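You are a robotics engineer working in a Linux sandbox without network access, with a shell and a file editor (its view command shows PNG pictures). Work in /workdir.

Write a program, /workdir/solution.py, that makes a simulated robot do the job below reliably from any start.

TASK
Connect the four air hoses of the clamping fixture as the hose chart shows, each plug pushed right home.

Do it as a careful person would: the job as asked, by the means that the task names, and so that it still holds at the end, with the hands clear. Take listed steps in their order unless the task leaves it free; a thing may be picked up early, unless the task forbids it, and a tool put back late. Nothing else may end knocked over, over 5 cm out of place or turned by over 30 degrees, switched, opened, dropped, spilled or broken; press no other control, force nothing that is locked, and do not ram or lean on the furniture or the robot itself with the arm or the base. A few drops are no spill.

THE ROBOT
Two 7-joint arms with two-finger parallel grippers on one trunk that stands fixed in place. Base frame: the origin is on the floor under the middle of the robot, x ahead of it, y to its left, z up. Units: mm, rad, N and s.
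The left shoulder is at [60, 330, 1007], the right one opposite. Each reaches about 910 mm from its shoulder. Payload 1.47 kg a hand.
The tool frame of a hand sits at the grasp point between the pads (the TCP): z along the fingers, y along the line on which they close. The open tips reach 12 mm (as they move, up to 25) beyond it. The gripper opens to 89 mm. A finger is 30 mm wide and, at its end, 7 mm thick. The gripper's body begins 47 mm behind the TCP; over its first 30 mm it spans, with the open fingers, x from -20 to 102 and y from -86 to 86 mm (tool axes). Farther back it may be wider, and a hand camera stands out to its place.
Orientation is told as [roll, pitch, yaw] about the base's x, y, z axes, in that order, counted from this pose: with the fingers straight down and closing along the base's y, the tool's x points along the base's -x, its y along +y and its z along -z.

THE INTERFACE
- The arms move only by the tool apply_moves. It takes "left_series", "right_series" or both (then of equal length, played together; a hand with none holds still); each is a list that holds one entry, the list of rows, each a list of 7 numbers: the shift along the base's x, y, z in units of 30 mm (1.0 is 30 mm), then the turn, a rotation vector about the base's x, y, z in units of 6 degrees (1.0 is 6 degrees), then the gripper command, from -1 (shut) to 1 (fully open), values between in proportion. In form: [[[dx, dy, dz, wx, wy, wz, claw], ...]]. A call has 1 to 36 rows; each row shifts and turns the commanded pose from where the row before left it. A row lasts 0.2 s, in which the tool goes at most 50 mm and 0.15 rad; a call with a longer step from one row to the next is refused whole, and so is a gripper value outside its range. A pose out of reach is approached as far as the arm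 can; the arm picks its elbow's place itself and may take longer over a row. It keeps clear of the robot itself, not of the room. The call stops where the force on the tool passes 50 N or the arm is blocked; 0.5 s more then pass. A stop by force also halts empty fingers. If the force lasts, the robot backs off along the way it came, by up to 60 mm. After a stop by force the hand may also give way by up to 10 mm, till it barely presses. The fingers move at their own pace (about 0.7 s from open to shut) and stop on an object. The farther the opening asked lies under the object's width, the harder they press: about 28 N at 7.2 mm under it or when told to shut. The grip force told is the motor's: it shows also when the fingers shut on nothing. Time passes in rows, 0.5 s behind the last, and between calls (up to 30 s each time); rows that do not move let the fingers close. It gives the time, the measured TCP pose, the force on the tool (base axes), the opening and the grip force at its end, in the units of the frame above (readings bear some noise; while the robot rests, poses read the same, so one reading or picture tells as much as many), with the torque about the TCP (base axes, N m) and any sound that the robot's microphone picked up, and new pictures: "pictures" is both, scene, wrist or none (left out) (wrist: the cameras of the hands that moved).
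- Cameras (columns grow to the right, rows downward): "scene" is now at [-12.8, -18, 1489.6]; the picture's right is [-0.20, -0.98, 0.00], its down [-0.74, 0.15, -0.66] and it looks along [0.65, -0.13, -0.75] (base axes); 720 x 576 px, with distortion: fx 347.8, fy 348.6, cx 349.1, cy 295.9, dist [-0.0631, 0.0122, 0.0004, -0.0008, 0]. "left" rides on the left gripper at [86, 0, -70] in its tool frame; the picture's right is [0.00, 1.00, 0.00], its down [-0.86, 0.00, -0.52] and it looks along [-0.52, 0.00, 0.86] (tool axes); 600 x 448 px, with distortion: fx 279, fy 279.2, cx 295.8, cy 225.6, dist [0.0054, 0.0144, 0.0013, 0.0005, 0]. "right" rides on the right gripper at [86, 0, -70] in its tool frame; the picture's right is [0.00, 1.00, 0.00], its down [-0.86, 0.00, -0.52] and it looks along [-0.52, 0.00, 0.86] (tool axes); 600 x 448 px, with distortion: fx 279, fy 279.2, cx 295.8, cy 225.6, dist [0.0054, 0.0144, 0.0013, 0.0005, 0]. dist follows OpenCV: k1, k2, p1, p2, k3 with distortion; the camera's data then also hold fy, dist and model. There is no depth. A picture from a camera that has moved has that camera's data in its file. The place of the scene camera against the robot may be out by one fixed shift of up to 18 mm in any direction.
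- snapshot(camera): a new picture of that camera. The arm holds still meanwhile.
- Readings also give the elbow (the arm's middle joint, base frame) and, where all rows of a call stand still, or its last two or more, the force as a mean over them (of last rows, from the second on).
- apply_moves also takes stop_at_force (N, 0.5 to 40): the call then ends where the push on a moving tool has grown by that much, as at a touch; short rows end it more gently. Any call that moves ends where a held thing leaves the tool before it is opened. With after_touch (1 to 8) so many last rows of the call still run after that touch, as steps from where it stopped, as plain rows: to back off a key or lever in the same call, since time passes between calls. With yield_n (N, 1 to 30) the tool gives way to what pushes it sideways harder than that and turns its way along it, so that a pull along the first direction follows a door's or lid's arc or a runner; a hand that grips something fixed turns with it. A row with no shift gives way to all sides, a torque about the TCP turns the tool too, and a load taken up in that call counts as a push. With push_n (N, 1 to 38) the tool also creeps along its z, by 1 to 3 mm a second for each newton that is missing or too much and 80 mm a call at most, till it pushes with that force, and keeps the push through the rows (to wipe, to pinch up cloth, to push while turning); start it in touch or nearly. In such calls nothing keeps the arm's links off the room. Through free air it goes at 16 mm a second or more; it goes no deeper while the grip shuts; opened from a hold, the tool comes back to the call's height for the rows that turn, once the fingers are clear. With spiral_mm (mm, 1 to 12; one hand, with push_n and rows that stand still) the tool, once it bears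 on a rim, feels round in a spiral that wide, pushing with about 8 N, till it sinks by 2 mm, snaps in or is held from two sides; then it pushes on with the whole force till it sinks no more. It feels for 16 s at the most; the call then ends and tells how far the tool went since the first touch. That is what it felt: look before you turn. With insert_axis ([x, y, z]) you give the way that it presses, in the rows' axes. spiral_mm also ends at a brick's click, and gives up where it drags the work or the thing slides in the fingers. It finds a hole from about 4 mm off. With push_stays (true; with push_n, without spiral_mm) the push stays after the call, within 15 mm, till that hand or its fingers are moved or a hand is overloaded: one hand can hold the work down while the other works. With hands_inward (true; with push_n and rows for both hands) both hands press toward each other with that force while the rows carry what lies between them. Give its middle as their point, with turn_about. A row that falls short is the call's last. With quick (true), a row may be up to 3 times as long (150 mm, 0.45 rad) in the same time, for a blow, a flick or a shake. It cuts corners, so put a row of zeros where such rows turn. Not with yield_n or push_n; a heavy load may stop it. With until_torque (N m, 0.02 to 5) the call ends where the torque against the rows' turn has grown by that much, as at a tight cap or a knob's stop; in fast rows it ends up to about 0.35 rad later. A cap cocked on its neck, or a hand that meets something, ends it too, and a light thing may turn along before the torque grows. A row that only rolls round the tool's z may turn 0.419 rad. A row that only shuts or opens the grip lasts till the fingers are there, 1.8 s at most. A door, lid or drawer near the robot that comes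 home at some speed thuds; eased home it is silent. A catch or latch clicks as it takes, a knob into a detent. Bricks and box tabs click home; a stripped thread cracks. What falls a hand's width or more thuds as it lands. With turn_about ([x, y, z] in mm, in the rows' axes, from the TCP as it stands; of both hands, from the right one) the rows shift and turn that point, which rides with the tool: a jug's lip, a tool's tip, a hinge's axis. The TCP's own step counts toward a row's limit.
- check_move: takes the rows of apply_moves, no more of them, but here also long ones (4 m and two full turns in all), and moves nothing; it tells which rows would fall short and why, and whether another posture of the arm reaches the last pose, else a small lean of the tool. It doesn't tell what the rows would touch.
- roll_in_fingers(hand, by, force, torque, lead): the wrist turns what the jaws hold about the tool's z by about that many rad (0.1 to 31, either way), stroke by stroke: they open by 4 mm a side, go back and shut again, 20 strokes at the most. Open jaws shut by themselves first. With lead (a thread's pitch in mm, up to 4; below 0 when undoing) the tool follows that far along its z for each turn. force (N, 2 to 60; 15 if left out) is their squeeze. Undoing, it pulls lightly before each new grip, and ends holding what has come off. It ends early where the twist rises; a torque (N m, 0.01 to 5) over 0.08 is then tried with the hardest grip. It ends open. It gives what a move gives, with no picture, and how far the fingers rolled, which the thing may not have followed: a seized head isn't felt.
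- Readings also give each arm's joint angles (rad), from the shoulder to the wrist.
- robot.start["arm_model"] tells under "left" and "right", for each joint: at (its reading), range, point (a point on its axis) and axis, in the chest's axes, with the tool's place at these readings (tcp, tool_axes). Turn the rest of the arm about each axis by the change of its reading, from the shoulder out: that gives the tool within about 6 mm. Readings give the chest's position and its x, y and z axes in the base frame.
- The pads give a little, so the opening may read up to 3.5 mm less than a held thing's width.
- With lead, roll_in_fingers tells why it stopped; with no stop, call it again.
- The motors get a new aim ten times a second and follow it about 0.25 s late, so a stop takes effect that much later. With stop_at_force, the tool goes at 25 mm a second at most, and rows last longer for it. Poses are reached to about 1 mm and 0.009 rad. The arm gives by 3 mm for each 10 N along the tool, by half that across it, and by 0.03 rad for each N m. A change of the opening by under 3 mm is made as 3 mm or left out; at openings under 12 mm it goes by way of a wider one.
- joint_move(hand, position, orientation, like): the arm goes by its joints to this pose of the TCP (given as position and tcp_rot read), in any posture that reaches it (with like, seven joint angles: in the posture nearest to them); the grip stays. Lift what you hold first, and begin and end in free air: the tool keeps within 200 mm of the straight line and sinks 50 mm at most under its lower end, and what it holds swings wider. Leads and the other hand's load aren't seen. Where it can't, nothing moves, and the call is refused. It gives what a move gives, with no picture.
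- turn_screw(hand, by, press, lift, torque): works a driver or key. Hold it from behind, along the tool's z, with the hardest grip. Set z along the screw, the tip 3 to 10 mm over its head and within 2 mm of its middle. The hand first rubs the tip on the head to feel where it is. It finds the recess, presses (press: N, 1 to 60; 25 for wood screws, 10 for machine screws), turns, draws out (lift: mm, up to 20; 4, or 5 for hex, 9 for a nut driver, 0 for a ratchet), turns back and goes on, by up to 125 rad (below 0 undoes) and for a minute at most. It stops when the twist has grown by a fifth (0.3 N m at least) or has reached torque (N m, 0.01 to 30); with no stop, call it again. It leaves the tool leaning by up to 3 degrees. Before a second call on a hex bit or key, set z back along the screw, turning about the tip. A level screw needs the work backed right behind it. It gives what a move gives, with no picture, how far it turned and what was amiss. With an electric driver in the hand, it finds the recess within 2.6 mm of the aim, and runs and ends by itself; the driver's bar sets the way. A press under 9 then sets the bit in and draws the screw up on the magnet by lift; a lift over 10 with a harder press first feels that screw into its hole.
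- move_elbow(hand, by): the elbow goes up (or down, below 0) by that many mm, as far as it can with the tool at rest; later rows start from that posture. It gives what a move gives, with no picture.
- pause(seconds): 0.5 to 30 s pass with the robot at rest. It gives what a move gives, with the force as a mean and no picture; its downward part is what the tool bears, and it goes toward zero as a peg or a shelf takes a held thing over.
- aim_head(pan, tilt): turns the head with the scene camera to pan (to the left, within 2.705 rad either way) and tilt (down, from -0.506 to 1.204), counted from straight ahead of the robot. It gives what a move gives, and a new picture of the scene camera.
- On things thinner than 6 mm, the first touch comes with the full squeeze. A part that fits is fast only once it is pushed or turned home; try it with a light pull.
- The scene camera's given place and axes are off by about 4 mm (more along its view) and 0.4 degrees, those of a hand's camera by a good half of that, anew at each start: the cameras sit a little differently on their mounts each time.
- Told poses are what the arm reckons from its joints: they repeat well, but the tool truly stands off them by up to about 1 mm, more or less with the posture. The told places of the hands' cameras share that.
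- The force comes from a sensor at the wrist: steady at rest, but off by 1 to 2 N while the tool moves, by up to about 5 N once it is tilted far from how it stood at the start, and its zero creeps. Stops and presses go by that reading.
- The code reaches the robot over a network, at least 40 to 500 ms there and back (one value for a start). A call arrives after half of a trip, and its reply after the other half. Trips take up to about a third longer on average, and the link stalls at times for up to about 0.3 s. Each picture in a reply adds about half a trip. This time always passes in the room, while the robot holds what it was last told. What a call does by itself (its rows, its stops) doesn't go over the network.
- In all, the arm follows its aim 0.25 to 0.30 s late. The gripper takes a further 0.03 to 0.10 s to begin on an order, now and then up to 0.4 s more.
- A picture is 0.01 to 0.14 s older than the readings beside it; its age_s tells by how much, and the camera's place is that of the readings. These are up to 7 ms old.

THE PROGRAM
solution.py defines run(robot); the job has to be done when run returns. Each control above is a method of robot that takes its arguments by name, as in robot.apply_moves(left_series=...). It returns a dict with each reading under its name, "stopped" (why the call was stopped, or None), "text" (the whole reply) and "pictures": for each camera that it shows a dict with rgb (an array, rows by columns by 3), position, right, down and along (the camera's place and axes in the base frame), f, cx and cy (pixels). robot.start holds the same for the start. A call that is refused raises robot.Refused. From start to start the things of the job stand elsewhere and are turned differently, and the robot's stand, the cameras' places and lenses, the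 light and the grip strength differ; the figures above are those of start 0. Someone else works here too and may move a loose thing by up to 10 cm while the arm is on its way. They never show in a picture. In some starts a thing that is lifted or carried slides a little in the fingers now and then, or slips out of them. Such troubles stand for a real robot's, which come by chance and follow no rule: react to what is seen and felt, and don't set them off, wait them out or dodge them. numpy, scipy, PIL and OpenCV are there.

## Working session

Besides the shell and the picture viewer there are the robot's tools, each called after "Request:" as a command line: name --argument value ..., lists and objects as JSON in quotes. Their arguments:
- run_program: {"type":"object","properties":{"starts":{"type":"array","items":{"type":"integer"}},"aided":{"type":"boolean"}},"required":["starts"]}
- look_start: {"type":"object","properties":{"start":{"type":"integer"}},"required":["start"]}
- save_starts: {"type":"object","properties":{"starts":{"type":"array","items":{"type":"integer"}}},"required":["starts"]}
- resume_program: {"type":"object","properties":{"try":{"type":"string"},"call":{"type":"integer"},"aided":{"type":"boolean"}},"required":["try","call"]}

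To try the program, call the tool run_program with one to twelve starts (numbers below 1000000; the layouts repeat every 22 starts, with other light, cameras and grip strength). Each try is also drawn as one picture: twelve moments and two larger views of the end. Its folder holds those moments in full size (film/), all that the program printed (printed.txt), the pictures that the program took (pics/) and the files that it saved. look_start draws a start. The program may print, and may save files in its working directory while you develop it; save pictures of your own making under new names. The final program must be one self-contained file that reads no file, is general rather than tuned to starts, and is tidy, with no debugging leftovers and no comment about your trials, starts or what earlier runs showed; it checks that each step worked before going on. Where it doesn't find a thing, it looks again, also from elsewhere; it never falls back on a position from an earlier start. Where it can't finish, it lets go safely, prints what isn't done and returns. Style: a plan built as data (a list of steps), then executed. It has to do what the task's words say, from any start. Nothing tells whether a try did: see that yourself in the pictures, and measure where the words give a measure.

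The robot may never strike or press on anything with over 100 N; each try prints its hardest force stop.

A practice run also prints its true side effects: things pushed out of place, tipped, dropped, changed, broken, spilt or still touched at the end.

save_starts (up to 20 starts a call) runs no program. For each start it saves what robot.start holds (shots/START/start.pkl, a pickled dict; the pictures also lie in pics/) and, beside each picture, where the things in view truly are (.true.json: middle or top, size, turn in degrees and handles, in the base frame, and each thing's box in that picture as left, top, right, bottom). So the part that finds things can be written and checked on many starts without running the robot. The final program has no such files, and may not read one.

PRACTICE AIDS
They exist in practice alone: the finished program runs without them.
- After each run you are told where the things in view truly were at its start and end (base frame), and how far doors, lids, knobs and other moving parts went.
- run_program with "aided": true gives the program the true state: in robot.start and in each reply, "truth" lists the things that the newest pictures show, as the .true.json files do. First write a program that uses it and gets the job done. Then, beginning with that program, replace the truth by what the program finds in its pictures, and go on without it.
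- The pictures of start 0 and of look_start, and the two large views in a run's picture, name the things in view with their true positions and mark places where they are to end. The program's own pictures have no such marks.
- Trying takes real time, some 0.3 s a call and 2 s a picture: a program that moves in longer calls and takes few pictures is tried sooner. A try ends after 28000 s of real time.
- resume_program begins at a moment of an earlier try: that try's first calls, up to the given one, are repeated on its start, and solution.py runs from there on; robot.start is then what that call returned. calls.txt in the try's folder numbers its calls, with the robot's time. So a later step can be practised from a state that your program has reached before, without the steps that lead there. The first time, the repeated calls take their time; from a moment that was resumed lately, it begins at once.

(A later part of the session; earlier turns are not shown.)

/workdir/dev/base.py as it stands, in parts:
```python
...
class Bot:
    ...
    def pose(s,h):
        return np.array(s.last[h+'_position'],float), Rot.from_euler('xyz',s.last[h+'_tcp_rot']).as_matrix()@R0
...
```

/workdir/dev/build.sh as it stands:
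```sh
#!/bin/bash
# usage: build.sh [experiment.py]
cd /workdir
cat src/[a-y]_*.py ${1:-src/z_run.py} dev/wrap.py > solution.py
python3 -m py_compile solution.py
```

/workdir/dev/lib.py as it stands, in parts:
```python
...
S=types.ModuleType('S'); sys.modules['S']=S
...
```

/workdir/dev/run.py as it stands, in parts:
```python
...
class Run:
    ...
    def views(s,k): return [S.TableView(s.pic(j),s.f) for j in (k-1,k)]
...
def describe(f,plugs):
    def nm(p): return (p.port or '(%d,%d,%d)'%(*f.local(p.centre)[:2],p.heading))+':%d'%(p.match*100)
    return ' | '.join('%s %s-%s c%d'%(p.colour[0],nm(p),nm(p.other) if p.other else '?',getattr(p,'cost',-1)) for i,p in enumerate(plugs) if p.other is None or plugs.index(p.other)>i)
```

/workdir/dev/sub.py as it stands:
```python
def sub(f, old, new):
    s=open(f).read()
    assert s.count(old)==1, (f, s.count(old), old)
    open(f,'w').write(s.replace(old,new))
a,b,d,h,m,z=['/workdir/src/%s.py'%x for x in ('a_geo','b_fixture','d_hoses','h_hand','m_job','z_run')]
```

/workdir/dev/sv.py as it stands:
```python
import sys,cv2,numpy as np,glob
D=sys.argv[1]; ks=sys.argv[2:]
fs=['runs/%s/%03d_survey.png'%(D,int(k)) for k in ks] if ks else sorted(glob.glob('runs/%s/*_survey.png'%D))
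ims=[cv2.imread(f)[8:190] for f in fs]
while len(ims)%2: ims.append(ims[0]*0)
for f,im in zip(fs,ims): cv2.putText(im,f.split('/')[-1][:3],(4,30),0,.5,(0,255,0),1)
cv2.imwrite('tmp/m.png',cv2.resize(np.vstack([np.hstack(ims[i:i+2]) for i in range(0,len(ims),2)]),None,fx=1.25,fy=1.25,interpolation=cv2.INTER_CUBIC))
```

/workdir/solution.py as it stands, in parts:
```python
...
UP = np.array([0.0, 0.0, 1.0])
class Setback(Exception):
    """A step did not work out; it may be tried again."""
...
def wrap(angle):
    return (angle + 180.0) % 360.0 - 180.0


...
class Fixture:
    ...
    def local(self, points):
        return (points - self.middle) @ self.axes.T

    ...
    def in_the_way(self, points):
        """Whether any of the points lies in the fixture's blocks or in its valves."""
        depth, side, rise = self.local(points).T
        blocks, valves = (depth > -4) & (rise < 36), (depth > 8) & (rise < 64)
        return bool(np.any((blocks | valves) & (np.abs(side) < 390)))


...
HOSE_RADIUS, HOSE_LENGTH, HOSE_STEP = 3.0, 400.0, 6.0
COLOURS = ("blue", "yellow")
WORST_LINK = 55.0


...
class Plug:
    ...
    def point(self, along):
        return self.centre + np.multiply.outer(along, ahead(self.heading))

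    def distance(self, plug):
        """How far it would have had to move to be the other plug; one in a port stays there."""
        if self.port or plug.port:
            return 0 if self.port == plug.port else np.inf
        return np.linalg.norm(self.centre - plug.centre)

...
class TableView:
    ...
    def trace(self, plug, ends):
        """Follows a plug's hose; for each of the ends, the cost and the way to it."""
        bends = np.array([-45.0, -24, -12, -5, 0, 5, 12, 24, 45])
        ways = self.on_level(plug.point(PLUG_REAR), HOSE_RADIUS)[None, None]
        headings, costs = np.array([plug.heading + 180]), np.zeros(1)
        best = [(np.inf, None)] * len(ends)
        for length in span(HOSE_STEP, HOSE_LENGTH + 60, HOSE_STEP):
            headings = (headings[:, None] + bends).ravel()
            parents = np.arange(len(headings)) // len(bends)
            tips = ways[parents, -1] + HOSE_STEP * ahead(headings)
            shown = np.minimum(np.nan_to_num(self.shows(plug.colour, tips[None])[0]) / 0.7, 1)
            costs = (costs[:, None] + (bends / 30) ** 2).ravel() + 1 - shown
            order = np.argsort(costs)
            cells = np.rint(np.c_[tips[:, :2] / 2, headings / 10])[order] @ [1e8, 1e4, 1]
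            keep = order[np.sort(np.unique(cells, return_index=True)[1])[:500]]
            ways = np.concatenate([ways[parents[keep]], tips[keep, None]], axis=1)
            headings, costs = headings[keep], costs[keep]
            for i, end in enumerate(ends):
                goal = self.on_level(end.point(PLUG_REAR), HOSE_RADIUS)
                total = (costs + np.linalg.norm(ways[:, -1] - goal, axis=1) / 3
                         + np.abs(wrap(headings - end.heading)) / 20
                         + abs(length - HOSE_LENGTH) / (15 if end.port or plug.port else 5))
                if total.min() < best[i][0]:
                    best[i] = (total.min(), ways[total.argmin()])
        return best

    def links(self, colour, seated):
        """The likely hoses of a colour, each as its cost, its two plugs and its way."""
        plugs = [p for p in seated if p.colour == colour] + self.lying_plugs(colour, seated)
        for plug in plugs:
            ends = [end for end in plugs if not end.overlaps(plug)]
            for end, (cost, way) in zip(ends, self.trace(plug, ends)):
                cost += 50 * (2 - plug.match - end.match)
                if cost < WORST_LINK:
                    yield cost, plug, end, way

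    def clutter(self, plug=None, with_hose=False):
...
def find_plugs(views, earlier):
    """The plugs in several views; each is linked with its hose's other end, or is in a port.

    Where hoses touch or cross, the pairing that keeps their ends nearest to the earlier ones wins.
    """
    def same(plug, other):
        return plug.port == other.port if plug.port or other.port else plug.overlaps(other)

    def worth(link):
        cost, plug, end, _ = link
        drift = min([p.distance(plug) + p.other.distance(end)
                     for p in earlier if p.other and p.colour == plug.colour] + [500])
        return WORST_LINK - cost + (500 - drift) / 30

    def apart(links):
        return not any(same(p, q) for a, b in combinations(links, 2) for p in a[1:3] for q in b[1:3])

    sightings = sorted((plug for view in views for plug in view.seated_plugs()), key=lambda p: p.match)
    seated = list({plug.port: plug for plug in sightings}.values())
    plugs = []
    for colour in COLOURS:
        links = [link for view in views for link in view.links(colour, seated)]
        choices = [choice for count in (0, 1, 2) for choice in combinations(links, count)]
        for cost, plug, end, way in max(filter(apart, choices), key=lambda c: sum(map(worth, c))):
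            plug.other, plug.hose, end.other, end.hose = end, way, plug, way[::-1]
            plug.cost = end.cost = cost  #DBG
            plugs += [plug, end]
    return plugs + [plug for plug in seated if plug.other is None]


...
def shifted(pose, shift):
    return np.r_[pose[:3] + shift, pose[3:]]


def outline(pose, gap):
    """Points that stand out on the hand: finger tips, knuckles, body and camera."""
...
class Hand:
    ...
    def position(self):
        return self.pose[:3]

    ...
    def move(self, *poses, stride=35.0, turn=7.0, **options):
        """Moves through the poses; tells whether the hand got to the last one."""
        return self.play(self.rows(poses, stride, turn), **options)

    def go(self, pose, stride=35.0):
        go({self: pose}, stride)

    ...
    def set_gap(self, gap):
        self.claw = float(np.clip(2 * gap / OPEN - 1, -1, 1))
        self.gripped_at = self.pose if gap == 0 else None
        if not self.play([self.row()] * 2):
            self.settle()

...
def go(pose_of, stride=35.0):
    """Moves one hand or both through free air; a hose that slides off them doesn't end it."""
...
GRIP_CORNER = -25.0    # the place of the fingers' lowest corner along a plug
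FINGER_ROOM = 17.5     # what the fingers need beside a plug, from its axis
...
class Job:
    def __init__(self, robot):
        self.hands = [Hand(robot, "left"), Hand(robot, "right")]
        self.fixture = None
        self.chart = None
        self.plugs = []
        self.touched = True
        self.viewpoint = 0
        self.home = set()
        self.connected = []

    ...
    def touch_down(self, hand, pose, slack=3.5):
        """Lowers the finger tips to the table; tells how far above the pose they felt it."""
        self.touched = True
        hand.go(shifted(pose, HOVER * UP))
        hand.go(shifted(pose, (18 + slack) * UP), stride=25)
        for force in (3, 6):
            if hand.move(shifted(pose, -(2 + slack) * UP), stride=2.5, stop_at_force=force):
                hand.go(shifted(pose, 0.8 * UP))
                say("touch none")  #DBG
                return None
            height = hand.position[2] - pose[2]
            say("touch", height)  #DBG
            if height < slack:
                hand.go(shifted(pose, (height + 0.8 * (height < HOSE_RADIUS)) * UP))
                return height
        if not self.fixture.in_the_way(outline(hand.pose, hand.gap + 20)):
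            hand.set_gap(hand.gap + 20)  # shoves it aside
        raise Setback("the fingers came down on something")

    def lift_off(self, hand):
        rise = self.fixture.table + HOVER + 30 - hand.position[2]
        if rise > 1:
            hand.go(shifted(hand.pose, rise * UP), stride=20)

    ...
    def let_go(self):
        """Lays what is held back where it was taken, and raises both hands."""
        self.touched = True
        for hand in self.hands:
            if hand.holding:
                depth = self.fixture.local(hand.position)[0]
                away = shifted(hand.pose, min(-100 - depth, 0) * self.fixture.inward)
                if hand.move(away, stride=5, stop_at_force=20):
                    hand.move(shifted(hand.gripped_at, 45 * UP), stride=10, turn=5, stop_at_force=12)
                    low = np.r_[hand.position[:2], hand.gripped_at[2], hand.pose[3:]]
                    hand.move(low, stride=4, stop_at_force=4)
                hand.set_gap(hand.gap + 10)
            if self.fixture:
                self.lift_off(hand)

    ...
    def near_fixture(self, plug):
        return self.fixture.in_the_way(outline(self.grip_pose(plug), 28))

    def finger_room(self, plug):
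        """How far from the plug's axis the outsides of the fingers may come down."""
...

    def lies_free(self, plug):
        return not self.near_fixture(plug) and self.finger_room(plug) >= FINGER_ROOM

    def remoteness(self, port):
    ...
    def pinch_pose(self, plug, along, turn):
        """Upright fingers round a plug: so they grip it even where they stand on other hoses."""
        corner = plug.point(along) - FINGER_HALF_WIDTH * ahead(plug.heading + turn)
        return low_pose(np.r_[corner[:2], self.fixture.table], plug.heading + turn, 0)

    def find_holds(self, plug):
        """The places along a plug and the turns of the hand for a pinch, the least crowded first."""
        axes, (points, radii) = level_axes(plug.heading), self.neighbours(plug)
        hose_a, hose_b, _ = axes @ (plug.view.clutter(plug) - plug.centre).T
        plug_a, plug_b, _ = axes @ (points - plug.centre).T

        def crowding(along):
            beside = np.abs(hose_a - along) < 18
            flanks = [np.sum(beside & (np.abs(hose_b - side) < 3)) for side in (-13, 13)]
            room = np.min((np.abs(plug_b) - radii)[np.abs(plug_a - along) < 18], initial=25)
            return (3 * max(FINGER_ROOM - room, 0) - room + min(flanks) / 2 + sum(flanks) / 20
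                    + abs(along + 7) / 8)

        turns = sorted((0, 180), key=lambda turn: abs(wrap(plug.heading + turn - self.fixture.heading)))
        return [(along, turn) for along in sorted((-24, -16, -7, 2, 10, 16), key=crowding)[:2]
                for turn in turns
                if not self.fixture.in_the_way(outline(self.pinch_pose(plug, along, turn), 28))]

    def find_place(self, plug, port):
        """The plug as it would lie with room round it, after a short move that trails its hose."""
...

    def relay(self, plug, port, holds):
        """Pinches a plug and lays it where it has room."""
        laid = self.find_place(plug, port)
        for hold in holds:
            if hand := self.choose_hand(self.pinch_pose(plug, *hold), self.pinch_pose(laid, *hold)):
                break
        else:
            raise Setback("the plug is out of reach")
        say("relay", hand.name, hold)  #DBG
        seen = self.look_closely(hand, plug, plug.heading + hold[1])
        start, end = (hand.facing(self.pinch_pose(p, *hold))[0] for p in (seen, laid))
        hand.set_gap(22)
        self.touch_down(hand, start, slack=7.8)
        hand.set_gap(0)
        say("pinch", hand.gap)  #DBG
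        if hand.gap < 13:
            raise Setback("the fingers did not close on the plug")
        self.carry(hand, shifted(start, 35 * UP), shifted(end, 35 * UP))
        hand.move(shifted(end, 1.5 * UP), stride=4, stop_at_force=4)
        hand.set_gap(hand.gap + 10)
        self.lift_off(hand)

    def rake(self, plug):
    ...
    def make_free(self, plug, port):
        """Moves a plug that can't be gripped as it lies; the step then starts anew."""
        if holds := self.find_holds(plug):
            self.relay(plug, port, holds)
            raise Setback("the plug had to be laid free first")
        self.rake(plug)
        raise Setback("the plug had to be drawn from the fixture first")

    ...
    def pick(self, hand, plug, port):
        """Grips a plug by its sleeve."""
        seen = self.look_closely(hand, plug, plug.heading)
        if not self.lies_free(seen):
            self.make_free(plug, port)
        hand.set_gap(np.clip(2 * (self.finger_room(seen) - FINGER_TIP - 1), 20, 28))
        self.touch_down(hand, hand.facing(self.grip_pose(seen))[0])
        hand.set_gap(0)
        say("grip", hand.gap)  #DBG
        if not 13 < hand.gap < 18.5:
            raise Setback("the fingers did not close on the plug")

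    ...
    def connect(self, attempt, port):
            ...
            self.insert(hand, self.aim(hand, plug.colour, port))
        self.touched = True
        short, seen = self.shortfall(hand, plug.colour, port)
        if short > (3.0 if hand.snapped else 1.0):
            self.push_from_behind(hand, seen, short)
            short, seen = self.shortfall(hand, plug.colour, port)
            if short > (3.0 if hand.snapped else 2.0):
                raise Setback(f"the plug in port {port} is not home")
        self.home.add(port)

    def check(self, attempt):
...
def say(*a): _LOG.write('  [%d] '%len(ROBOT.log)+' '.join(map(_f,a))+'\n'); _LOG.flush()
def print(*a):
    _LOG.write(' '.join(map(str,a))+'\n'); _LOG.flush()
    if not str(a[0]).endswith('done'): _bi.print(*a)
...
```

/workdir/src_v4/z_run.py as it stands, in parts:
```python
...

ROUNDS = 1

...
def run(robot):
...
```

```bash
cd /workdir && python3 - <<'E'
exec(open('/workdir/dev/sub.py').read())
sub(d,"HOSE_LENGTH + 60, HOSE_STEP","HOSE_LENGTH + 96, HOSE_STEP")
sub(d,'''WORST_LINK = 55.0
''','')
sub(d,'''                cost += 50 * (2 - plug.match - end.match)
                if cost < WORST_LINK:
                    yield cost, plug, end, way
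''','''                yield cost + 50 * (2 - plug.match - end.match), plug, end, way
''')
sub(d,'"""The likely hoses of a colour, each','"""The possible hoses of a colour, each')
sub(d,"return WORST_LINK - cost + (500 - drift) / 30","return 68 - cost - drift / 30")
sub(d,'''        links = [link for view in views for link in view.links(colour, seated)]
''','''        links = sorted((link for view in views for link in view.links(colour, seated)), key=worth)[-40:]
''')
sub(m,'''        self.home = set()
''','''        self.grips = []
        self.home = set()
''')
sub(m,'''        if not self.fixture.in_the_way(outline(hand.pose, hand.gap + 20)):
            hand.set_gap(hand.gap + 20)  # shoves it aside
        raise Setback("the fingers came down on something")
''','''        self.spread(hand, hand.gap + 20)  # shoves it aside
        raise Setback("the fingers came down on something")

    def spread(self, hand, gap):
        if not self.fixture.in_the_way(outline(hand.pose, gap)):
            hand.set_gap(gap)

    def lay_down(self, hand, pose):
        """Sets a plug on the table and opens wide just over it, so that nothing clings."""
        hand.move(pose, stride=4, stop_at_force=4)
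        hand.set_gap(hand.gap + 10)
        hand.go(shifted(hand.pose, 18 * UP))
        self.spread(hand, 55)
''')
sub(m,'''                    low = np.r_[hand.position[:2], hand.gripped_at[2], hand.pose[3:]]
                    hand.move(low, stride=4, stop_at_force=4)
                hand.set_gap(hand.gap + 10)
''','''                    self.lay_down(hand, np.r_[hand.position[:2], hand.gripped_at[2], hand.pose[3:]])
                else:
                    hand.set_gap(hand.gap + 10)
''')
sub(m,'''    def lies_free(self, plug):
        return not self.near_fixture(plug) and self.finger_room(plug) >= FINGER_ROOM
''','''    def tries(self, point):
        """How often the fingers have reached for this spot already."""
        return sum(np.linalg.norm(spot - point) < 8 for spot in self.grips)

    def lies_free(self, plug):
        return (not self.near_fixture(plug) and self.finger_room(plug) >= FINGER_ROOM
                and self.tries(plug.point(GRIP_CORNER)) < 2)
''')
sub(m,'''        """The places along a plug and the turns of the hand for a pinch, the least crowded first."""''',
'''        """The ways to pinch a plug: how crowded each is, its place along the plug, the hand's turn."""''')
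sub(m,'''                    + abs(along + 7) / 8)

        turns = sorted((0, 180), key=lambda turn: abs(wrap(plug.heading + turn - self.fixture.heading)))
        return [(along, turn) for along in sorted((-24, -16, -7, 2, 10, 16), key=crowding)[:2]
                for turn in turns
                if not self.fixture.in_the_way(outline(self.pinch_pose(plug, along, turn), 28))]
''','''                    + abs(along + 7) / 8 + 15 * self.tries(plug.point(along)))

        return [(crowding(along) + abs(wrap(plug.heading + turn - self.fixture.heading)) / 90, along, turn)
                for along, turn in product((-24, -16, -7, 2, 10, 16), (0, 180))
                if not self.fixture.in_the_way(outline(self.pinch_pose(plug, along, turn), 28))]
''')
sub(m,'''    def relay(self, plug, port, holds):
        """Pinches a plug and lays it where it has room."""
        laid = self.find_place(plug, port)
        for hold in holds:
            if hand''','''    def relay(self, wanted, port):
        """Pinches a plug, or a handier one that crowds it, and lays it where it has room."""
        holds = [(crowding + 8 * (plug is not wanted), plug, hold)
                 for plug in self.plugs if not plug.port and plug.distance(wanted) < 45
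                 for crowding, *hold in self.find_holds(plug)]
        for _, plug, hold in sorted(holds, key=lambda hold: hold[0])[:6]:
            laid = self.find_place(plug, port)
            if hand''')
sub(m,'''        say("relay", hand.name, hold)  #DBG
''','''        say("relay", hand.name, hold, plug is wanted)  #DBG
        self.grips.append(plug.point(hold[0]))
''')
sub(m,'''        hand.move(shifted(end, 1.5 * UP), stride=4, stop_at_force=4)
        hand.set_gap(hand.gap + 10)
        self.lift_off(hand)
''','''        self.lay_down(hand, shifted(end, 1.5 * UP))
        self.lift_off(hand)
        plug.centre = laid.centre
''')
sub(m,'''        if holds := self.find_holds(plug):
            self.relay(plug, port, holds)
''','''        if self.find_holds(plug):
            self.relay(plug, port)
''')
sub(m,'''        hand.set_gap(np.clip(2 * (self.finger_room(seen)''','''        self.grips.append(plug.point(GRIP_CORNER))
        hand.set_gap(np.clip(2 * (self.finger_room(seen)''')
sub(m,'''        self.home.add(port)
''','''        plug.port = port
        self.home.add(port)
''')
sub(z,"ROUNDS = 1","ROUNDS = 2")
E
cat > dev/final.sh <<'E'
#!/bin/bash
# tidy build: no debugging lines, no wrap
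cd /workdir
cat src/[a-y]_*.py src/z_run.py | grep -v '#DBG$' | python3 -c "
import sys,re
s=sys.stdin.read()
s=re.sub(r'\n+(# -{20,} [^\n]*)\n+', r'\n\n\n\1\n\n', s)
s=re.sub(r'(# -{20,} [^\n]*)\n\n(?=@|def |class )', r'\1\n\n', s)
open('solution.py','w').write(s.rstrip()+'\n')"
python3 -m py_compile solution.py && python3 -m pyflakes solution.py 2>/dev/null
E
chmod +x dev/final.sh; dev/final.sh; grep -c "say(\|note_" solution.py; dev/build.sh
cat > tmp/t3.py <<'E'
exec(open('/workdir/dev/run.py').read())
R=Run('runs/029_start25'); earlier=[]
for k in (62,97,191,397,414):
    t0=time.process_time(); P=S.find_plugs(R.views(k),earlier); print(k,'%.1f'%(time.process_time()-t0),describe(R.f,P))
    earlier=P
    if k==191:
        J=S.Job.__new__(S.Job); J.fixture=R.f; J.plugs=P; J.grips=[]
        for p in P:
            if not p.port: print(p.colour,R.f.local(p.centre)[:2].round(),[(round(c,1),a,t) for c,a,t in sorted(J.find_holds(p))[:4]])
E
python3 tmp/t3.py 2>&1 | sed 's/np.float64//g'
```

```text
0
62 5.9 b (-117,268,80):97-(-119,-157,-66):96 c6 | b (-197,156,104):97-(-163,-276,-91):98 c3 | y (-88,374,78):91-2:88 c15 | y (-99,-303,-99):93-(-104,134,89):88 c10
97 6.2 b (-119,265,86):96-(-120,-158,-67):96 c7 | b (-163,-276,-90):97-(-197,156,104):97 c3 | y (-92,-303,-92):95-4:91 c19 | y (-94,316,76):93-2:86 c15
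191 6.2 b 1:96-(-118,292,86):97 c13 | b (-157,-341,-66):97-3:95 c5 | y (-90,-303,-88):94-4:90 c39 | y (-95,305,68):91-2:87 c17
blue [-119.  292.] [((22.0), 16, 0), ((22.1), 16, 180), ((27.9), -7, 0), ((28.0), -7, 180)]
blue [-157. -342.] [((-24.3), -7, 0), ((-23.7), -7, 180), ((-23.1), -16, 0), ((-23.1), 2, 0)]
yellow [ -91. -304.] [((-24.0), -7, 0), ((-24.0), -7, 180), ((-22.9), -16, 0), ((-22.9), 2, 0)]
yellow [-96. 305.] [((-15.4), 16, 0), ((-14.9), 16, 180), ((-13.5), 10, 0), ((-13.0), 10, 180)]
397 7.5 b 1:95-(-216,-56,112):93 c14 | b C:98-3:95 c9 | y A:89-4:90 c20 | y D:92-2:88 c15
414 8.4 b 1:95-(-132,-165,-52):71 c24 | b C:98-3:95 c9 | y 4:88-A:88 c22 | y D:91-2:87 c16
```

```bash
cd /workdir && python3 - <<'E'
exec(open('/workdir/dev/sub.py').read())
sub(d,"yield cost + 50 * (2","yield cost + 80 * (2")
sub(d,"return 68 - cost - drift / 30","return 80 - cost - drift / 30")
E
dev/build.sh; python3 tmp/t3.py 2>&1 | sed 's/np.float64//g' | grep -v "^blue\|^yellow"; cp -r src src_v5
```

```text
62 6.0 b (-117,268,80):97-(-119,-157,-66):96 c8 | b (-197,156,104):97-(-163,-276,-91):98 c4 | y (-88,374,78):91-2:88 c21 | y (-99,-303,-99):93-(-104,134,89):88 c15
97 6.4 b (-119,265,86):96-(-120,-158,-67):96 c9 | b (-163,-276,-90):97-(-197,156,104):97 c4 | y (-92,-303,-92):95-4:91 c23 | y (-94,316,76):93-2:86 c21
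191 6.3 b 1:96-(-118,292,86):97 c15 | b (-157,-341,-66):97-3:95 c7 | y (-90,-303,-88):94-4:90 c43 | y (-95,305,68):91-2:87 c23
397 8.1 b 1:95-(-216,-56,112):93 c18 | b C:98-3:95 c11 | y A:89-4:90 c26 | y D:92-2:88 c21
414 8.9 b 1:95-(-252,-87,137):98 c35 | b C:98-3:95 c10 | y 4:88-A:88 c28 | y D:91-2:87 c22
```

Request:
run_program --starts '[47,48,56,57,58,59,64,65,44,46,49,51]' --aided true

```text
start 47: the program ran to its end; ended at 973 s after 422 calls; force stops 0; side effects: none; picture: runs/030_start47/film.png
truly, at the start (base frame, mm): blue air hose middle [544.0, 81.0, 746.0]; blue hose plug middle [566.0, 293.0, 748.0], turned -166.0 degrees; blue hose plug middle [568.0, -120.0, 748.0], turned 23.0 degrees; yellow air hose middle [579.0, 193.0, 745.0]; yellow hose plug middle [597.0, 412.0, 748.0], turned 172.0 degrees; yellow hose plug middle [584.0, -25.0, 748.0], turned 6.0 degrees; blue air hose middle [518.0, -28.0, 745.0]; blue hose plug middle [486.0, 186.0, 748.0], turned 15.0 degrees; blue hose plug middle [519.0, -248.0, 748.0], turned 179.0 degrees; yellow air hose middle [614.0, -55.0, 743.0]; yellow hose plug middle [645.0, 162.0, 748.0], turned -8.0 degrees; yellow hose plug middle [584.0, -273.0, 748.0], turned 173.0 degrees
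truly, at the end (base frame, mm): blue air hose middle [596.0, 93.0, 767.0]; blue hose plug middle [675.0, 195.0, 787.0], turned -93.0 degrees; blue hose plug middle [675.0, 96.0, 787.0], turned 91.0 degrees; yellow air hose middle [575.0, 167.0, 764.0]; yellow hose plug middle [675.0, 292.0, 787.0], turned -90.0 degrees; yellow hose plug middle [675.0, 52.0, 787.0], turned -103.0 degrees; blue air hose middle [571.0, -64.0, 761.0]; blue hose plug middle [675.0, 8.0, 787.0], turned 90.0 degrees; blue hose plug middle [675.0, -135.0, 787.0], turned -88.0 degrees; yellow air hose middle [652.0, -8.0, 771.0]; yellow hose plug middle [675.0, -36.0, 787.0], turned -94.0 degrees; yellow hose plug middle [663.0, -134.0, 748.0], turned 178.0 degrees
make room for plug 4: the plug had to be drawn from the fixture first
yellow plug into port 4: the plug had to be laid free first
yellow plug into port 4: the fingers came down on something
yellow plug into port 4: the plug had to be laid free first
blue plug into port B: the plug had to be laid free first
yellow plug into port D: no room behind the hose for the fingers
yellow plug into port D: no room behind the hose for the fingers
yellow plug into port D: no room behind the hose for the fingers
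yellow plug into port D: no room behind the hose for the fingers
yellow plug into port D: no room behind the hose for the fingers
yellow plug into port D: no room behind the hose for the fingers
yellow plug into port D: no room behind the hose for the fingers
yellow plug into port D: no room behind the hose for the fingers
check the hoses against the chart: 3 of 4 hoses are connected
check the hoses against the chart: 3 of 4 hoses are connected
yellow plug into port D: no room behind the hose for the fingers
yellow plug into port D: no room behind the hose for the fingers
yellow plug into port D: no room behind the hose for the fingers
yellow plug into port D: no room behind the hose for the fingers
yellow plug into port D: no room behind the hose for the fingers
yellow plug into port D: no room behind the hose for the fingers
yellow plug into port D: no room behind the hose for the fingers
yellow plug into port D: no room behind the hose for the fingers
check the hoses against the chart: 3 of 4 hoses are connected
check the hoses against the chart: 3 of 4 hoses are connected
Not done: the yellow hose from 4 to D.

start 48: the program ran to its end; ended at 1031 s after 530 calls; force stops 0; side effects: none; picture: runs/030_start48/film.png
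truly, at the start (base frame, mm): blue air hose middle [621.0, 232.0, 744.0]; blue hose plug middle [635.0, 452.0, 748.0], turned 177.0 degrees; blue hose plug middle [611.0, 13.0, 748.0], turned -2.0 degrees; yellow air hose middle [539.0, 229.0, 745.0]; yellow hose plug middle [519.0, 448.0, 748.0], turned 3.0 degrees; yellow hose plug middle [588.0, 17.0, 748.0], turned -146.0 degrees; blue air hose middle [537.0, 20.0, 743.0]; blue hose plug middle [580.0, 236.0, 748.0], turned 169.0 degrees; blue hose plug middle [497.0, -196.0, 748.0], turned -11.0 degrees; yellow air hose middle [620.0, -83.0, 743.0]; yellow hose plug middle [636.0, 137.0, 748.0], turned -4.0 degrees; yellow hose plug middle [605.0, -302.0, 748.0], turned 177.0 degrees
truly, at the end (base frame, mm): blue air hose middle [584.0, 159.0, 770.0]; blue hose plug middle [675.0, 245.0, 787.0], turned -90.0 degrees; blue hose plug middle [675.0, 146.0, 787.0], turned 85.0 degrees; yellow air hose middle [574.0, 216.0, 768.0]; yellow hose plug middle [674.0, 342.0, 788.0], turned -92.0 degrees; yellow hose plug middle [675.0, 102.0, 787.0], turned -90.0 degrees; blue air hose middle [568.0, -9.0, 766.0]; blue hose plug middle [674.0, 59.0, 787.0], turned 82.0 degrees; blue hose plug middle [675.0, -85.0, 788.0], turned 78.0 degrees; yellow air hose middle [572.0, -90.0, 761.0]; yellow hose plug middle [675.0, 14.0, 787.0], turned 84.0 degrees; yellow hose plug middle [675.0, -182.0, 787.0], turned -82.0 degrees
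make room for plug 4: the plug had to be drawn from the fixture first
blue plug into port 1: the fingers came down on something
blue plug into port 1: the fingers came down on something
blue plug into port 1: the fingers came down on something
blue plug into port 3: the plug had to be laid free first
yellow plug into port 4: the plug had to be laid free first
yellow plug into port 2: the fingers came down on something
yellow plug into port 2: the fingers came down on something
yellow plug into port 2: the fingers came down on something
blue plug into port 1: the fingers came down on something
blue plug into port 1: the plug had to be laid free first
blue plug into port 1: the plug had to be laid free first
yellow plug into port 2: the plug had to be laid free first
yellow plug into port 2: the plug had to be laid free first

start 56: the program ran to its end; ended at 732 s after 351 calls; force stops 0; side effects: none; picture: runs/030_start56/film.png
truly, at the start (base frame, mm): blue air hose middle [641.0, 14.0, 745.0]; blue hose plug middle [639.0, 233.0, 748.0], turned 0.0 degrees; blue hose plug middle [678.0, -197.0, 758.0], turned -174.0 degrees; yellow air hose middle [492.0, -25.0, 747.0]; yellow hose plug middle [462.0, 194.0, 748.0], turned -168.0 degrees; yellow hose plug middle [524.0, -244.0, 748.0], turned 7.0 degrees; blue air hose middle [481.0, -129.0, 747.0]; blue hose plug middle [450.0, 84.0, 748.0], turned 5.0 degrees; blue hose plug middle [484.0, -347.0, 748.0], turned -178.0 degrees; yellow air hose middle [630.0, -259.0, 743.0]; yellow hose plug middle [648.0, -39.0, 748.0], turned -1.0 degrees; yellow hose plug middle [610.0, -478.0, 748.0], turned 175.0 degrees
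truly, at the end (base frame, mm): blue air hose middle [563.0, 37.0, 765.0]; blue hose plug middle [675.0, 96.0, 787.0], turned -92.0 degrees; blue hose plug middle [675.0, -4.0, 787.0], turned 90.0 degrees; yellow air hose middle [583.0, 47.0, 775.0]; yellow hose plug middle [675.0, 192.0, 787.0], turned 107.0 degrees; yellow hose plug middle [674.0, -48.0, 787.0], turned 95.0 degrees; blue air hose middle [572.0, -138.0, 766.0]; blue hose plug middle [675.0, -91.0, 787.0], turned -90.0 degrees; blue hose plug middle [675.0, -235.0, 787.0], turned -92.0 degrees; yellow air hose middle [569.0, -239.0, 763.0]; yellow hose plug middle [675.0, -136.0, 787.0], turned -86.0 degrees; yellow hose plug middle [674.0, -332.0, 787.0], turned -94.0 degrees
make room for plug 1: the plug had to be drawn from the fixture first
blue plug into port 1: the plug had to be laid free first
blue plug into port 3: the plug had to be laid free first

start 57: the program ran to its end; ended at 1536 s after 561 calls; force stops 0; side effects: none; picture: runs/030_start57/film.png
truly, at the start (base frame, mm): blue air hose middle [625.0, 229.0, 743.0]; blue hose plug middle [593.0, 447.0, 748.0], turned 8.0 degrees; blue hose plug middle [656.0, 12.0, 748.0], turned 7.0 degrees; yellow air hose middle [604.0, 144.0, 745.0]; yellow hose plug middle [594.0, 364.0, 748.0], turned 2.0 degrees; yellow hose plug middle [622.0, -75.0, 748.0], turned -160.0 degrees; blue air hose middle [508.0, -42.0, 743.0]; blue hose plug middle [553.0, 174.0, 748.0], turned 168.0 degrees; blue hose plug middle [463.0, -257.0, 748.0], turned -12.0 degrees; yellow air hose middle [606.0, -40.0, 744.0]; yellow hose plug middle [647.0, 176.0, 748.0], turned 176.0 degrees; yellow hose plug middle [579.0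, -259.0, 748.0], turned -7.0 degrees
truly, at the end (base frame, mm): blue air hose middle [582.0, 113.0, 774.0]; blue hose plug middle [675.0, 195.0, 787.0], turned -91.0 degrees; blue hose plug middle [675.0, 95.0, 787.0], turned -89.0 degrees; yellow air hose middle [600.0, 129.0, 769.0]; yellow hose plug middle [674.0, 292.0, 787.0], turned -89.0 degrees; yellow hose plug middle [674.0, 51.0, 787.0], turned 105.0 degrees; blue air hose middle [489.0, 30.0, 736.0]; blue hose plug middle [674.0, 8.0, 787.0], turned -89.0 degrees; blue hose plug middle [372.0, 39.0, 596.0], turned 173.0 degrees; yellow air hose middle [607.0, -77.0, 772.0]; yellow hose plug middle [674.0, -35.0, 787.0], turned -93.0 degrees; yellow hose plug middle [674.0, -231.0, 787.0], turned 88.0 degrees
make room for plug 1: the plug had to be drawn from the fixture first
yellow plug into port 2: the plug had to be laid free first
blue plug into port 1: the plug had to be laid free first
yellow plug into port 4: the fingers came down on something
yellow plug into port 4: the plug had to be laid free first
yellow plug into port 4: the plug had to be laid free first
yellow plug into port 2: the plug had to be laid free first
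yellow plug into port 4: the plug had to be laid free first
blue plug into port B: the plug had to be laid free first
blue plug into port C: the plug is no longer where it was seen
blue plug into port C: the plug is no longer where it was seen
blue plug into port C: the plug is no longer where it was seen
blue plug into port C: the plug is no longer where it was seen
blue plug into port C: the plug is no longer where it was seen
blue plug into port C: the plug is no longer where it was seen
blue plug into port C: the plug is no longer where it was seen
blue plug into port C: the plug is no longer where it was seen
check the hoses against the chart: 3 of 4 hoses are connected
check the hoses against the chart: 3 of 4 hoses are connected
blue plug into port C: the plug is no longer where it was seen
blue plug into port C: the plug is no longer where it was seen
blue plug into port C: the plug is no longer where it was seen
blue plug into port C: the plug is no longer where it was seen
blue plug into port C: the plug is no longer where it was seen
blue plug into port C: the plug is no longer where it was seen
blue plug into port C: the plug is no longer where it was seen
blue plug into port C: the plug is no longer where it was seen
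check the hoses against the chart: 3 of 4 hoses are connected
check the hoses against the chart: 3 of 4 hoses are connected
Not done: the blue hose from 3 to C.

start 58: the program ran to its end; ended at 940 s after 461 calls; force stops 0; side effects: none; picture: runs/030_start58/film.png
truly, at the start (base frame, mm): blue air hose middle [560.0, 71.0, 744.0]; blue hose plug middle [544.0, 288.0, 748.0], turned -159.0 degrees; blue hose plug middle [555.0, -149.0, 748.0], turned -2.0 degrees; yellow air hose middle [540.0, 201.0, 743.0]; yellow hose plug middle [555.0, 420.0, 748.0], turned -2.0 degrees; yellow hose plug middle [494.0, -14.0, 748.0], turned -20.0 degrees; blue air hose middle [571.0, -114.0, 744.0]; blue hose plug middle [587.0, 105.0, 748.0], turned -4.0 degrees; blue hose plug middle [550.0, -332.0, 748.0], turned 175.0 degrees; yellow air hose middle [606.0, -191.0, 744.0]; yellow hose plug middle [666.0, 21.0, 748.0], turned -18.0 degrees; yellow hose plug middle [556.0, -405.0, 748.0], turned 170.0 degrees
truly, at the end (base frame, mm): blue air hose middle [568.0, 78.0, 763.0]; blue hose plug middle [675.0, 145.0, 787.0], turned -92.0 degrees; blue hose plug middle [675.0, 46.0, 787.0], turned 96.0 degrees; yellow air hose middle [577.0, 107.0, 772.0]; yellow hose plug middle [674.0, 242.0, 788.0], turned -100.0 degrees; yellow hose plug middle [675.0, 2.0, 787.0], turned 102.0 degrees; blue air hose middle [585.0, -79.0, 769.0]; blue hose plug middle [675.0, -42.0, 787.0], turned -90.0 degrees; blue hose plug middle [675.0, -185.0, 787.0], turned 90.0 degrees; yellow air hose middle [569.0, -191.0, 764.0]; yellow hose plug middle [675.0, -86.0, 787.0], turned -85.0 degrees; yellow hose plug middle [674.0, -282.0, 788.0], turned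 -83.0 degrees
make room for plug 4: the plug had to be drawn from the fixture first
blue plug into port 3: the plug had to be laid free first
blue plug into port 1: the plug had to be laid free first
blue plug into port 3: the plug had to be laid free first
blue plug into port 3: the plug had to be laid free first
blue plug into port 3: the plug had to be laid free first
blue plug into port B: the plug had to be laid free first
blue plug into port C: the plug had to be laid free first

start 59: the program ran to its end; ended at 716 s after 326 calls; force stops 0; side effects: none; picture: runs/030_start59/film.png
truly, at the start (base frame, mm): blue air hose middle [598.0, 179.0, 743.0]; blue hose plug middle [612.0, 399.0, 748.0], turned 177.0 degrees; blue hose plug middle [584.0, -40.0, 748.0], turned -4.0 degrees; yellow air hose middle [451.0, 78.0, 743.0]; yellow hose plug middle [400.0, 292.0, 748.0], turned 13.0 degrees; yellow hose plug middle [503.0, -136.0, 748.0], turned -166.0 degrees; blue air hose middle [418.0, -153.0, 743.0]; blue hose plug middle [400.0, 66.0, 748.0], turned -175.0 degrees; blue hose plug middle [436.0, -372.0, 748.0], turned 5.0 degrees; yellow air hose middle [458.0, -71.0, 743.0]; yellow hose plug middle [407.0, 143.0, 748.0], turned 13.0 degrees; yellow hose plug middle [508.0, -285.0, 748.0], turned -166.0 degrees
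truly, at the end (base frame, mm): blue air hose middle [512.0, 88.0, 765.0]; blue hose plug middle [624.0, 145.0, 787.0], turned -93.0 degrees; blue hose plug middle [624.0, 46.0, 787.0], turned -113.0 degrees; yellow air hose middle [526.0, 117.0, 765.0]; yellow hose plug middle [625.0, 242.0, 787.0], turned -95.0 degrees; yellow hose plug middle [625.0, 2.0, 787.0], turned -91.0 degrees; blue air hose middle [514.0, -122.0, 765.0]; blue hose plug middle [624.0, -42.0, 787.0], turned -85.0 degrees; blue hose plug middle [625.0, -185.0, 787.0], turned -90.0 degrees; yellow air hose middle [519.0, -189.0, 764.0]; yellow hose plug middle [625.0, -86.0, 787.0], turned -88.0 degrees; yellow hose plug middle [625.0, -282.0, 787.0], turned -87.0 degrees
make room for plug 1: the plug had to be drawn from the fixture first
blue plug into port B: the plug had to be drawn from the fixture first

start 64: the program ran to its end; ended at 767 s after 342 calls; force stops 0; side effects: none; picture: runs/030_start64/film.png
truly, at the start (base frame, mm): blue air hose middle [650.0, 169.0, 743.0]; blue hose plug middle [647.0, 389.0, 748.0], turned -179.0 degrees; blue hose plug middle [654.0, -51.0, 748.0], turned 1.0 degrees; yellow air hose middle [497.0, 228.0, 743.0]; yellow hose plug middle [464.0, 445.0, 748.0], turned 8.0 degrees; yellow hose plug middle [530.0, 10.0, 748.0], turned -171.0 degrees; blue air hose middle [497.0, -123.0, 743.0]; blue hose plug middle [472.0, 96.0, 748.0], turned -173.0 degrees; blue hose plug middle [521.0, -341.0, 748.0], turned 6.0 degrees; yellow air hose middle [515.0, -36.0, 743.0]; yellow hose plug middle [469.0, 179.0, 748.0], turned 12.0 degrees; yellow hose plug middle [561.0, -252.0, 748.0], turned -167.0 degrees
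truly, at the end (base frame, mm): blue air hose middle [562.0, 187.0, 765.0]; blue hose plug middle [675.0, 245.0, 787.0], turned -91.0 degrees; blue hose plug middle [674.0, 146.0, 787.0], turned -95.0 degrees; yellow air hose middle [575.0, 217.0, 766.0]; yellow hose plug middle [674.0, 342.0, 788.0], turned -98.0 degrees; yellow hose plug middle [675.0, 102.0, 787.0], turned -92.0 degrees; blue air hose middle [564.0, -21.0, 765.0]; blue hose plug middle [675.0, 58.0, 787.0], turned 85.0 degrees; blue hose plug middle [674.0, -85.0, 787.0], turned -85.0 degrees; yellow air hose middle [569.0, -90.0, 763.0]; yellow hose plug middle [675.0, 14.0, 787.0], turned -85.0 degrees; yellow hose plug middle [675.0, -182.0, 786.0], turned -98.0 degrees
make room for plug 1: the plug had to be drawn from the fixture first
make room for plug 1: the plug had to be drawn from the fixture first
yellow plug into port 2: the plug had to be laid free first

start 65: the program ran to its end; ended at 883 s after 398 calls; force stops 0; side effects: none; picture: runs/030_start65/film.png
truly, at the start (base frame, mm): blue air hose middle [457.0, 64.0, 745.0]; blue hose plug middle [453.0, 283.0, 748.0], turned -172.0 degrees; blue hose plug middle [462.0, -154.0, 748.0], turned 4.0 degrees; yellow air hose middle [531.0, 160.0, 743.0]; yellow hose plug middle [489.0, 376.0, 748.0], turned 11.0 degrees; yellow hose plug middle [573.0, -56.0, 748.0], turned -169.0 degrees; blue air hose middle [444.0, -89.0, 745.0]; blue hose plug middle [447.0, 131.0, 748.0], turned -179.0 degrees; blue hose plug middle [451.0, -308.0, 748.0], turned 5.0 degrees; yellow air hose middle [488.0, -88.0, 743.0]; yellow hose plug middle [494.0, 132.0, 748.0], turned -2.0 degrees; yellow hose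 plug middle [483.0, -308.0, 748.0], turned 179.0 degrees
truly, at the end (base frame, mm): blue air hose middle [538.0, 105.0, 769.0]; blue hose plug middle [625.0, 195.0, 787.0], turned -89.0 degrees; blue hose plug middle [625.0, 96.0, 787.0], turned 92.0 degrees; yellow air hose middle [550.0, 130.0, 777.0]; yellow hose plug middle [625.0, 292.0, 787.0], turned -99.0 degrees; yellow hose plug middle [625.0, 52.0, 787.0], turned 93.0 degrees; blue air hose middle [515.0, -64.0, 766.0]; blue hose plug middle [625.0, 8.0, 787.0], turned 95.0 degrees; blue hose plug middle [625.0, -135.0, 787.0], turned 90.0 degrees; yellow air hose middle [546.0, -93.0, 765.0]; yellow hose plug middle [625.0, -36.0, 787.0], turned -97.0 degrees; yellow hose plug middle [625.0, -232.0, 787.0], turned 90.0 degrees
make room for plug 2: the plug had to be drawn from the fixture first
yellow plug into port 4: the plug is no longer where it was seen
yellow plug into port 4: the plug is no longer where it was seen
yellow plug into port 4: the plug had to be laid free first
blue plug into port 1: the plug had to be laid free first
blue plug into port 3: the plug had to be laid free first

start 44: the program ran to its end; ended at 729 s after 308 calls; force stops 0; side effects: none; picture: runs/030_start44/film.png
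truly, at the start (base frame, mm): blue air hose middle [601.0, -53.0, 743.0]; blue hose plug middle [595.0, 167.0, 748.0], turned -178.0 degrees; blue hose plug middle [607.0, -273.0, 748.0], turned 1.0 degrees; yellow air hose middle [536.0, 71.0, 743.0]; yellow hose plug middle [538.0, 291.0, 748.0], turned -1.0 degrees; yellow hose plug middle [533.0, -149.0, 748.0], turned 180.0 degrees; blue air hose middle [492.0, -313.0, 743.0]; blue hose plug middle [497.0, -93.0, 748.0], turned 179.0 degrees; blue hose plug middle [488.0, -533.0, 748.0], turned -1.0 degrees; yellow air hose middle [553.0, -184.0, 743.0]; yellow hose plug middle [591.0, 32.0, 748.0], turned -10.0 degrees; yellow hose plug middle [515.0, -401.0, 748.0], turned 171.0 degrees
truly, at the end (base frame, mm): blue air hose middle [564.0, -16.0, 766.0]; blue hose plug middle [674.0, 45.0, 787.0], turned -89.0 degrees; blue hose plug middle [675.0, -54.0, 787.0], turned -118.0 degrees; yellow air hose middle [575.0, 17.0, 765.0]; yellow hose plug middle [675.0, 142.0, 787.0], turned -93.0 degrees; yellow hose plug middle [675.0, -98.0, 787.0], turned -90.0 degrees; blue air hose middle [565.0, -222.0, 764.0]; blue hose plug middle [675.0, -142.0, 787.0], turned 88.0 degrees; blue hose plug middle [674.0, -285.0, 787.0], turned 80.0 degrees; yellow air hose middle [568.0, -290.0, 767.0]; yellow hose plug middle [675.0, -186.0, 787.0], turned -88.0 degrees; yellow hose plug middle [674.0, -382.0, 787.0], turned -86.0 degrees
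yellow plug into port 4: the plug had to be laid free first

start 46: the program ran to its end; ended at 732 s after 366 calls; force stops 0; side effects: none; picture: runs/030_start46/film.png
truly, at the start (base frame, mm): blue air hose middle [596.0, 177.0, 743.0]; blue hose plug middle [593.0, 397.0, 748.0], turned -179.0 degrees; blue hose plug middle [600.0, -43.0, 748.0], turned 1.0 degrees; yellow air hose middle [440.0, 153.0, 743.0]; yellow hose plug middle [410.0, 369.0, 748.0], turned 11.0 degrees; yellow hose plug middle [427.0, -65.0, 748.0], turned -13.0 degrees; blue air hose middle [508.0, -5.0, 743.0]; blue hose plug middle [522.0, 214.0, 748.0], turned 177.0 degrees; blue hose plug middle [495.0, -225.0, 748.0], turned -3.0 degrees; yellow air hose middle [555.0, -112.0, 744.0]; yellow hose plug middle [512.0, 104.0, 748.0], turned -147.0 degrees; yellow hose plug middle [597.0, -328.0, 748.0], turned 11.0 degrees
truly, at the end (base frame, mm): blue air hose middle [517.0, 177.0, 764.0]; blue hose plug middle [625.0, 245.0, 787.0], turned -90.0 degrees; blue hose plug middle [625.0, 146.0, 787.0], turned 104.0 degrees; yellow air hose middle [524.0, 216.0, 772.0]; yellow hose plug middle [625.0, 342.0, 787.0], turned -92.0 degrees; yellow hose plug middle [625.0, 102.0, 787.0], turned -102.0 degrees; blue air hose middle [529.0, 25.0, 769.0]; blue hose plug middle [625.0, 58.0, 787.0], turned -88.0 degrees; blue hose plug middle [624.0, -85.0, 787.0], turned -89.0 degrees; yellow air hose middle [520.0, -76.0, 767.0]; yellow hose plug middle [625.0, 14.0, 787.0], turned -94.0 degrees; yellow hose plug middle [625.0, -182.0, 787.0], turned 87.0 degrees
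make room for plug 1: the plug had to be drawn from the fixture first
yellow plug into port 4: the plug had to be laid free first
yellow plug into port 2: the plug had to be laid free first
blue plug into port B: the plug had to be drawn from the fixture first

start 49: the program ran to its end; ended at 625 s after 310 calls; force stops 0; side effects: none; picture: runs/030_start49/film.png
truly, at the start (base frame, mm): blue air hose middle [577.0, -4.0, 743.0]; blue hose plug middle [600.0, 215.0, 748.0], turned 174.0 degrees; blue hose plug middle [555.0, -223.0, 748.0], turned -6.0 degrees; yellow air hose middle [426.0, 43.0, 743.0]; yellow hose plug middle [449.0, 262.0, 748.0], turned -6.0 degrees; yellow hose plug middle [403.0, -175.0, 748.0], turned -8.0 degrees; blue air hose middle [426.0, -186.0, 744.0]; blue hose plug middle [454.0, 33.0, 748.0], turned 168.0 degrees; blue hose plug middle [420.0, -406.0, 748.0], turned -1.0 degrees; yellow air hose middle [503.0, -232.0, 743.0]; yellow hose plug middle [532.0, -14.0, 748.0], turned -8.0 degrees; yellow hose plug middle [473.0, -450.0, 748.0], turned 173.0 degrees
truly, at the end (base frame, mm): blue air hose middle [512.0, 37.0, 765.0]; blue hose plug middle [624.0, 95.0, 787.0], turned -88.0 degrees; blue hose plug middle [624.0, -4.0, 787.0], turned 97.0 degrees; yellow air hose middle [525.0, 66.0, 764.0]; yellow hose plug middle [624.0, 192.0, 787.0], turned -88.0 degrees; yellow hose plug middle [625.0, -48.0, 787.0], turned -90.0 degrees; blue air hose middle [514.0, -171.0, 765.0]; blue hose plug middle [625.0, -92.0, 787.0], turned 86.0 degrees; blue hose plug middle [625.0, -235.0, 787.0], turned -86.0 degrees; yellow air hose middle [519.0, -239.0, 765.0]; yellow hose plug middle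 [625.0, -136.0, 787.0], turned -87.0 degrees; yellow hose plug middle [625.0, -332.0, 788.0], turned -82.0 degrees
blue plug into port B: the plug had to be drawn from the fixture first

start 51: the program ran to its end; ended at 690 s after 340 calls; force stops 0; side effects: none; picture: runs/030_start51/film.png
truly, at the start (base frame, mm): blue air hose middle [571.0, 128.0, 743.0]; blue hose plug middle [547.0, 344.0, 748.0], turned -166.0 degrees; blue hose plug middle [565.0, -92.0, 748.0], turned -4.0 degrees; yellow air hose middle [599.0, 15.0, 746.0]; yellow hose plug middle [518.0, 210.0, 748.0], turned 31.0 degrees; yellow hose plug middle [596.0, -199.0, 748.0], turned 167.0 degrees; blue air hose middle [511.0, -269.0, 743.0]; blue hose plug middle [451.0, -58.0, 748.0], turned -164.0 degrees; blue hose plug middle [573.0, -480.0, 748.0], turned 16.0 degrees; yellow air hose middle [462.0, -211.0, 743.0]; yellow hose plug middle [408.0, 2.0, 748.0], turned 14.0 degrees; yellow hose plug middle [515.0, -424.0, 748.0], turned -165.0 degrees
truly, at the end (base frame, mm): blue air hose middle [512.0, 39.0, 765.0]; blue hose plug middle [625.0, 95.0, 787.0], turned -88.0 degrees; blue hose plug middle [625.0, -4.0, 787.0], turned -99.0 degrees; yellow air hose middle [524.0, 65.0, 769.0]; yellow hose plug middle [624.0, 192.0, 788.0], turned -92.0 degrees; yellow hose plug middle [625.0, -48.0, 787.0], turned -92.0 degrees; blue air hose middle [515.0, -171.0, 764.0]; blue hose plug middle [625.0, -92.0, 787.0], turned -86.0 degrees; blue hose plug middle [625.0, -235.0, 787.0], turned -88.0 degrees; yellow air hose middle [518.0, -241.0, 766.0]; yellow hose plug middle [625.0, -136.0, 787.0], turned -87.0 degrees; yellow hose plug middle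 [625.0, -332.0, 787.0], turned -90.0 degrees
make room for plug 2: the plug had to be drawn from the fixture first
make room for plug 2: the plug had to be drawn from the fixture first
blue plug into port C: the plug had to be laid free first
```

```bash
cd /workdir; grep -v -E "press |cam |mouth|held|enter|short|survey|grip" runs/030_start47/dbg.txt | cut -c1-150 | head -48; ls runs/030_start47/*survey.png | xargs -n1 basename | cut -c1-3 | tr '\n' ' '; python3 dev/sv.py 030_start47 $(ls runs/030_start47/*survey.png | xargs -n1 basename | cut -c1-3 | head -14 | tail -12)
```

```text
  [3] chart (np.float64(1002.841558097212), np.float64(138.0), np.float64(908.1184779432277), np.float64(-2.0)) [(array([1004. ,  136.5,  909.4,   -1.
  [3] Fixture(middle=array([684.8,  29.2, 786.1]), heading=np.float64(-0.4628096127071328)) [('1', 'B', 'blue'), ('2', 'A', 'yellow'), ('3', 'C', 'blu
find the fixture and read the chart: done
  [11] touch 0.27
  [12] table 739.19
feel the table: done
  [18] rake left 4 -42.85 92.98 69.74
  [22] touch -0.14
make room for plug 4: the plug had to be drawn from the fixture first
make room for plug 1: done
make room for plug 4: done
make room for plug 2: done
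make room for plug 3: done
  [37] touch 1.00
blue plug into port 1: done
  [67] place [-149.5  153.5] 92.09 50.00 15.35
  [69] relay left [-7, 180] True
  [75] touch 5.81
  [77] pinch 16.00
yellow plug into port 4: the plug had to be laid free first
  [94] touch 0.70
yellow plug into port 2: done
  [134] place [-92.2 163.3] 83.62 75.00 17.95
  [136] relay left [-7, 180] True
  [142] touch 10.71
  [143] touch 10.51
yellow plug into port 4: the fingers came down on something
  [148] place [-224.4  114.4] 89.72 75.00 17.80
  [150] relay left [2, 180] True
  [156] touch 9.61
  [157] touch 7.51
  [159] pinch 15.60
yellow plug into port 4: the plug had to be laid free first
  [176] touch 0.60
blue plug into port 3: done
  [210] touch 1.30
yellow plug into port 4: done
  [240] place [-158.5  257.6] 85.73 30.00 26.50
  [242] relay left [-7, 0] True
  [248] touch 5.51
  [250] pinch 15.60
blue plug into port B: the plug had to be laid free first
  [267] touch 0.50
blue plug into port B: done
  [300] touch 1.00
blue plug into port C: done
yellow plug into port D: no room behind the hose for the fingers
yellow plug into port D: no room behind the hose for the fingers
016 029 067 086 134 148 168 202 240 259 292 329 332 335 338 373 376 379 382 385 388 391 394 397 400 403 406 409 412 415 418 421 
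```

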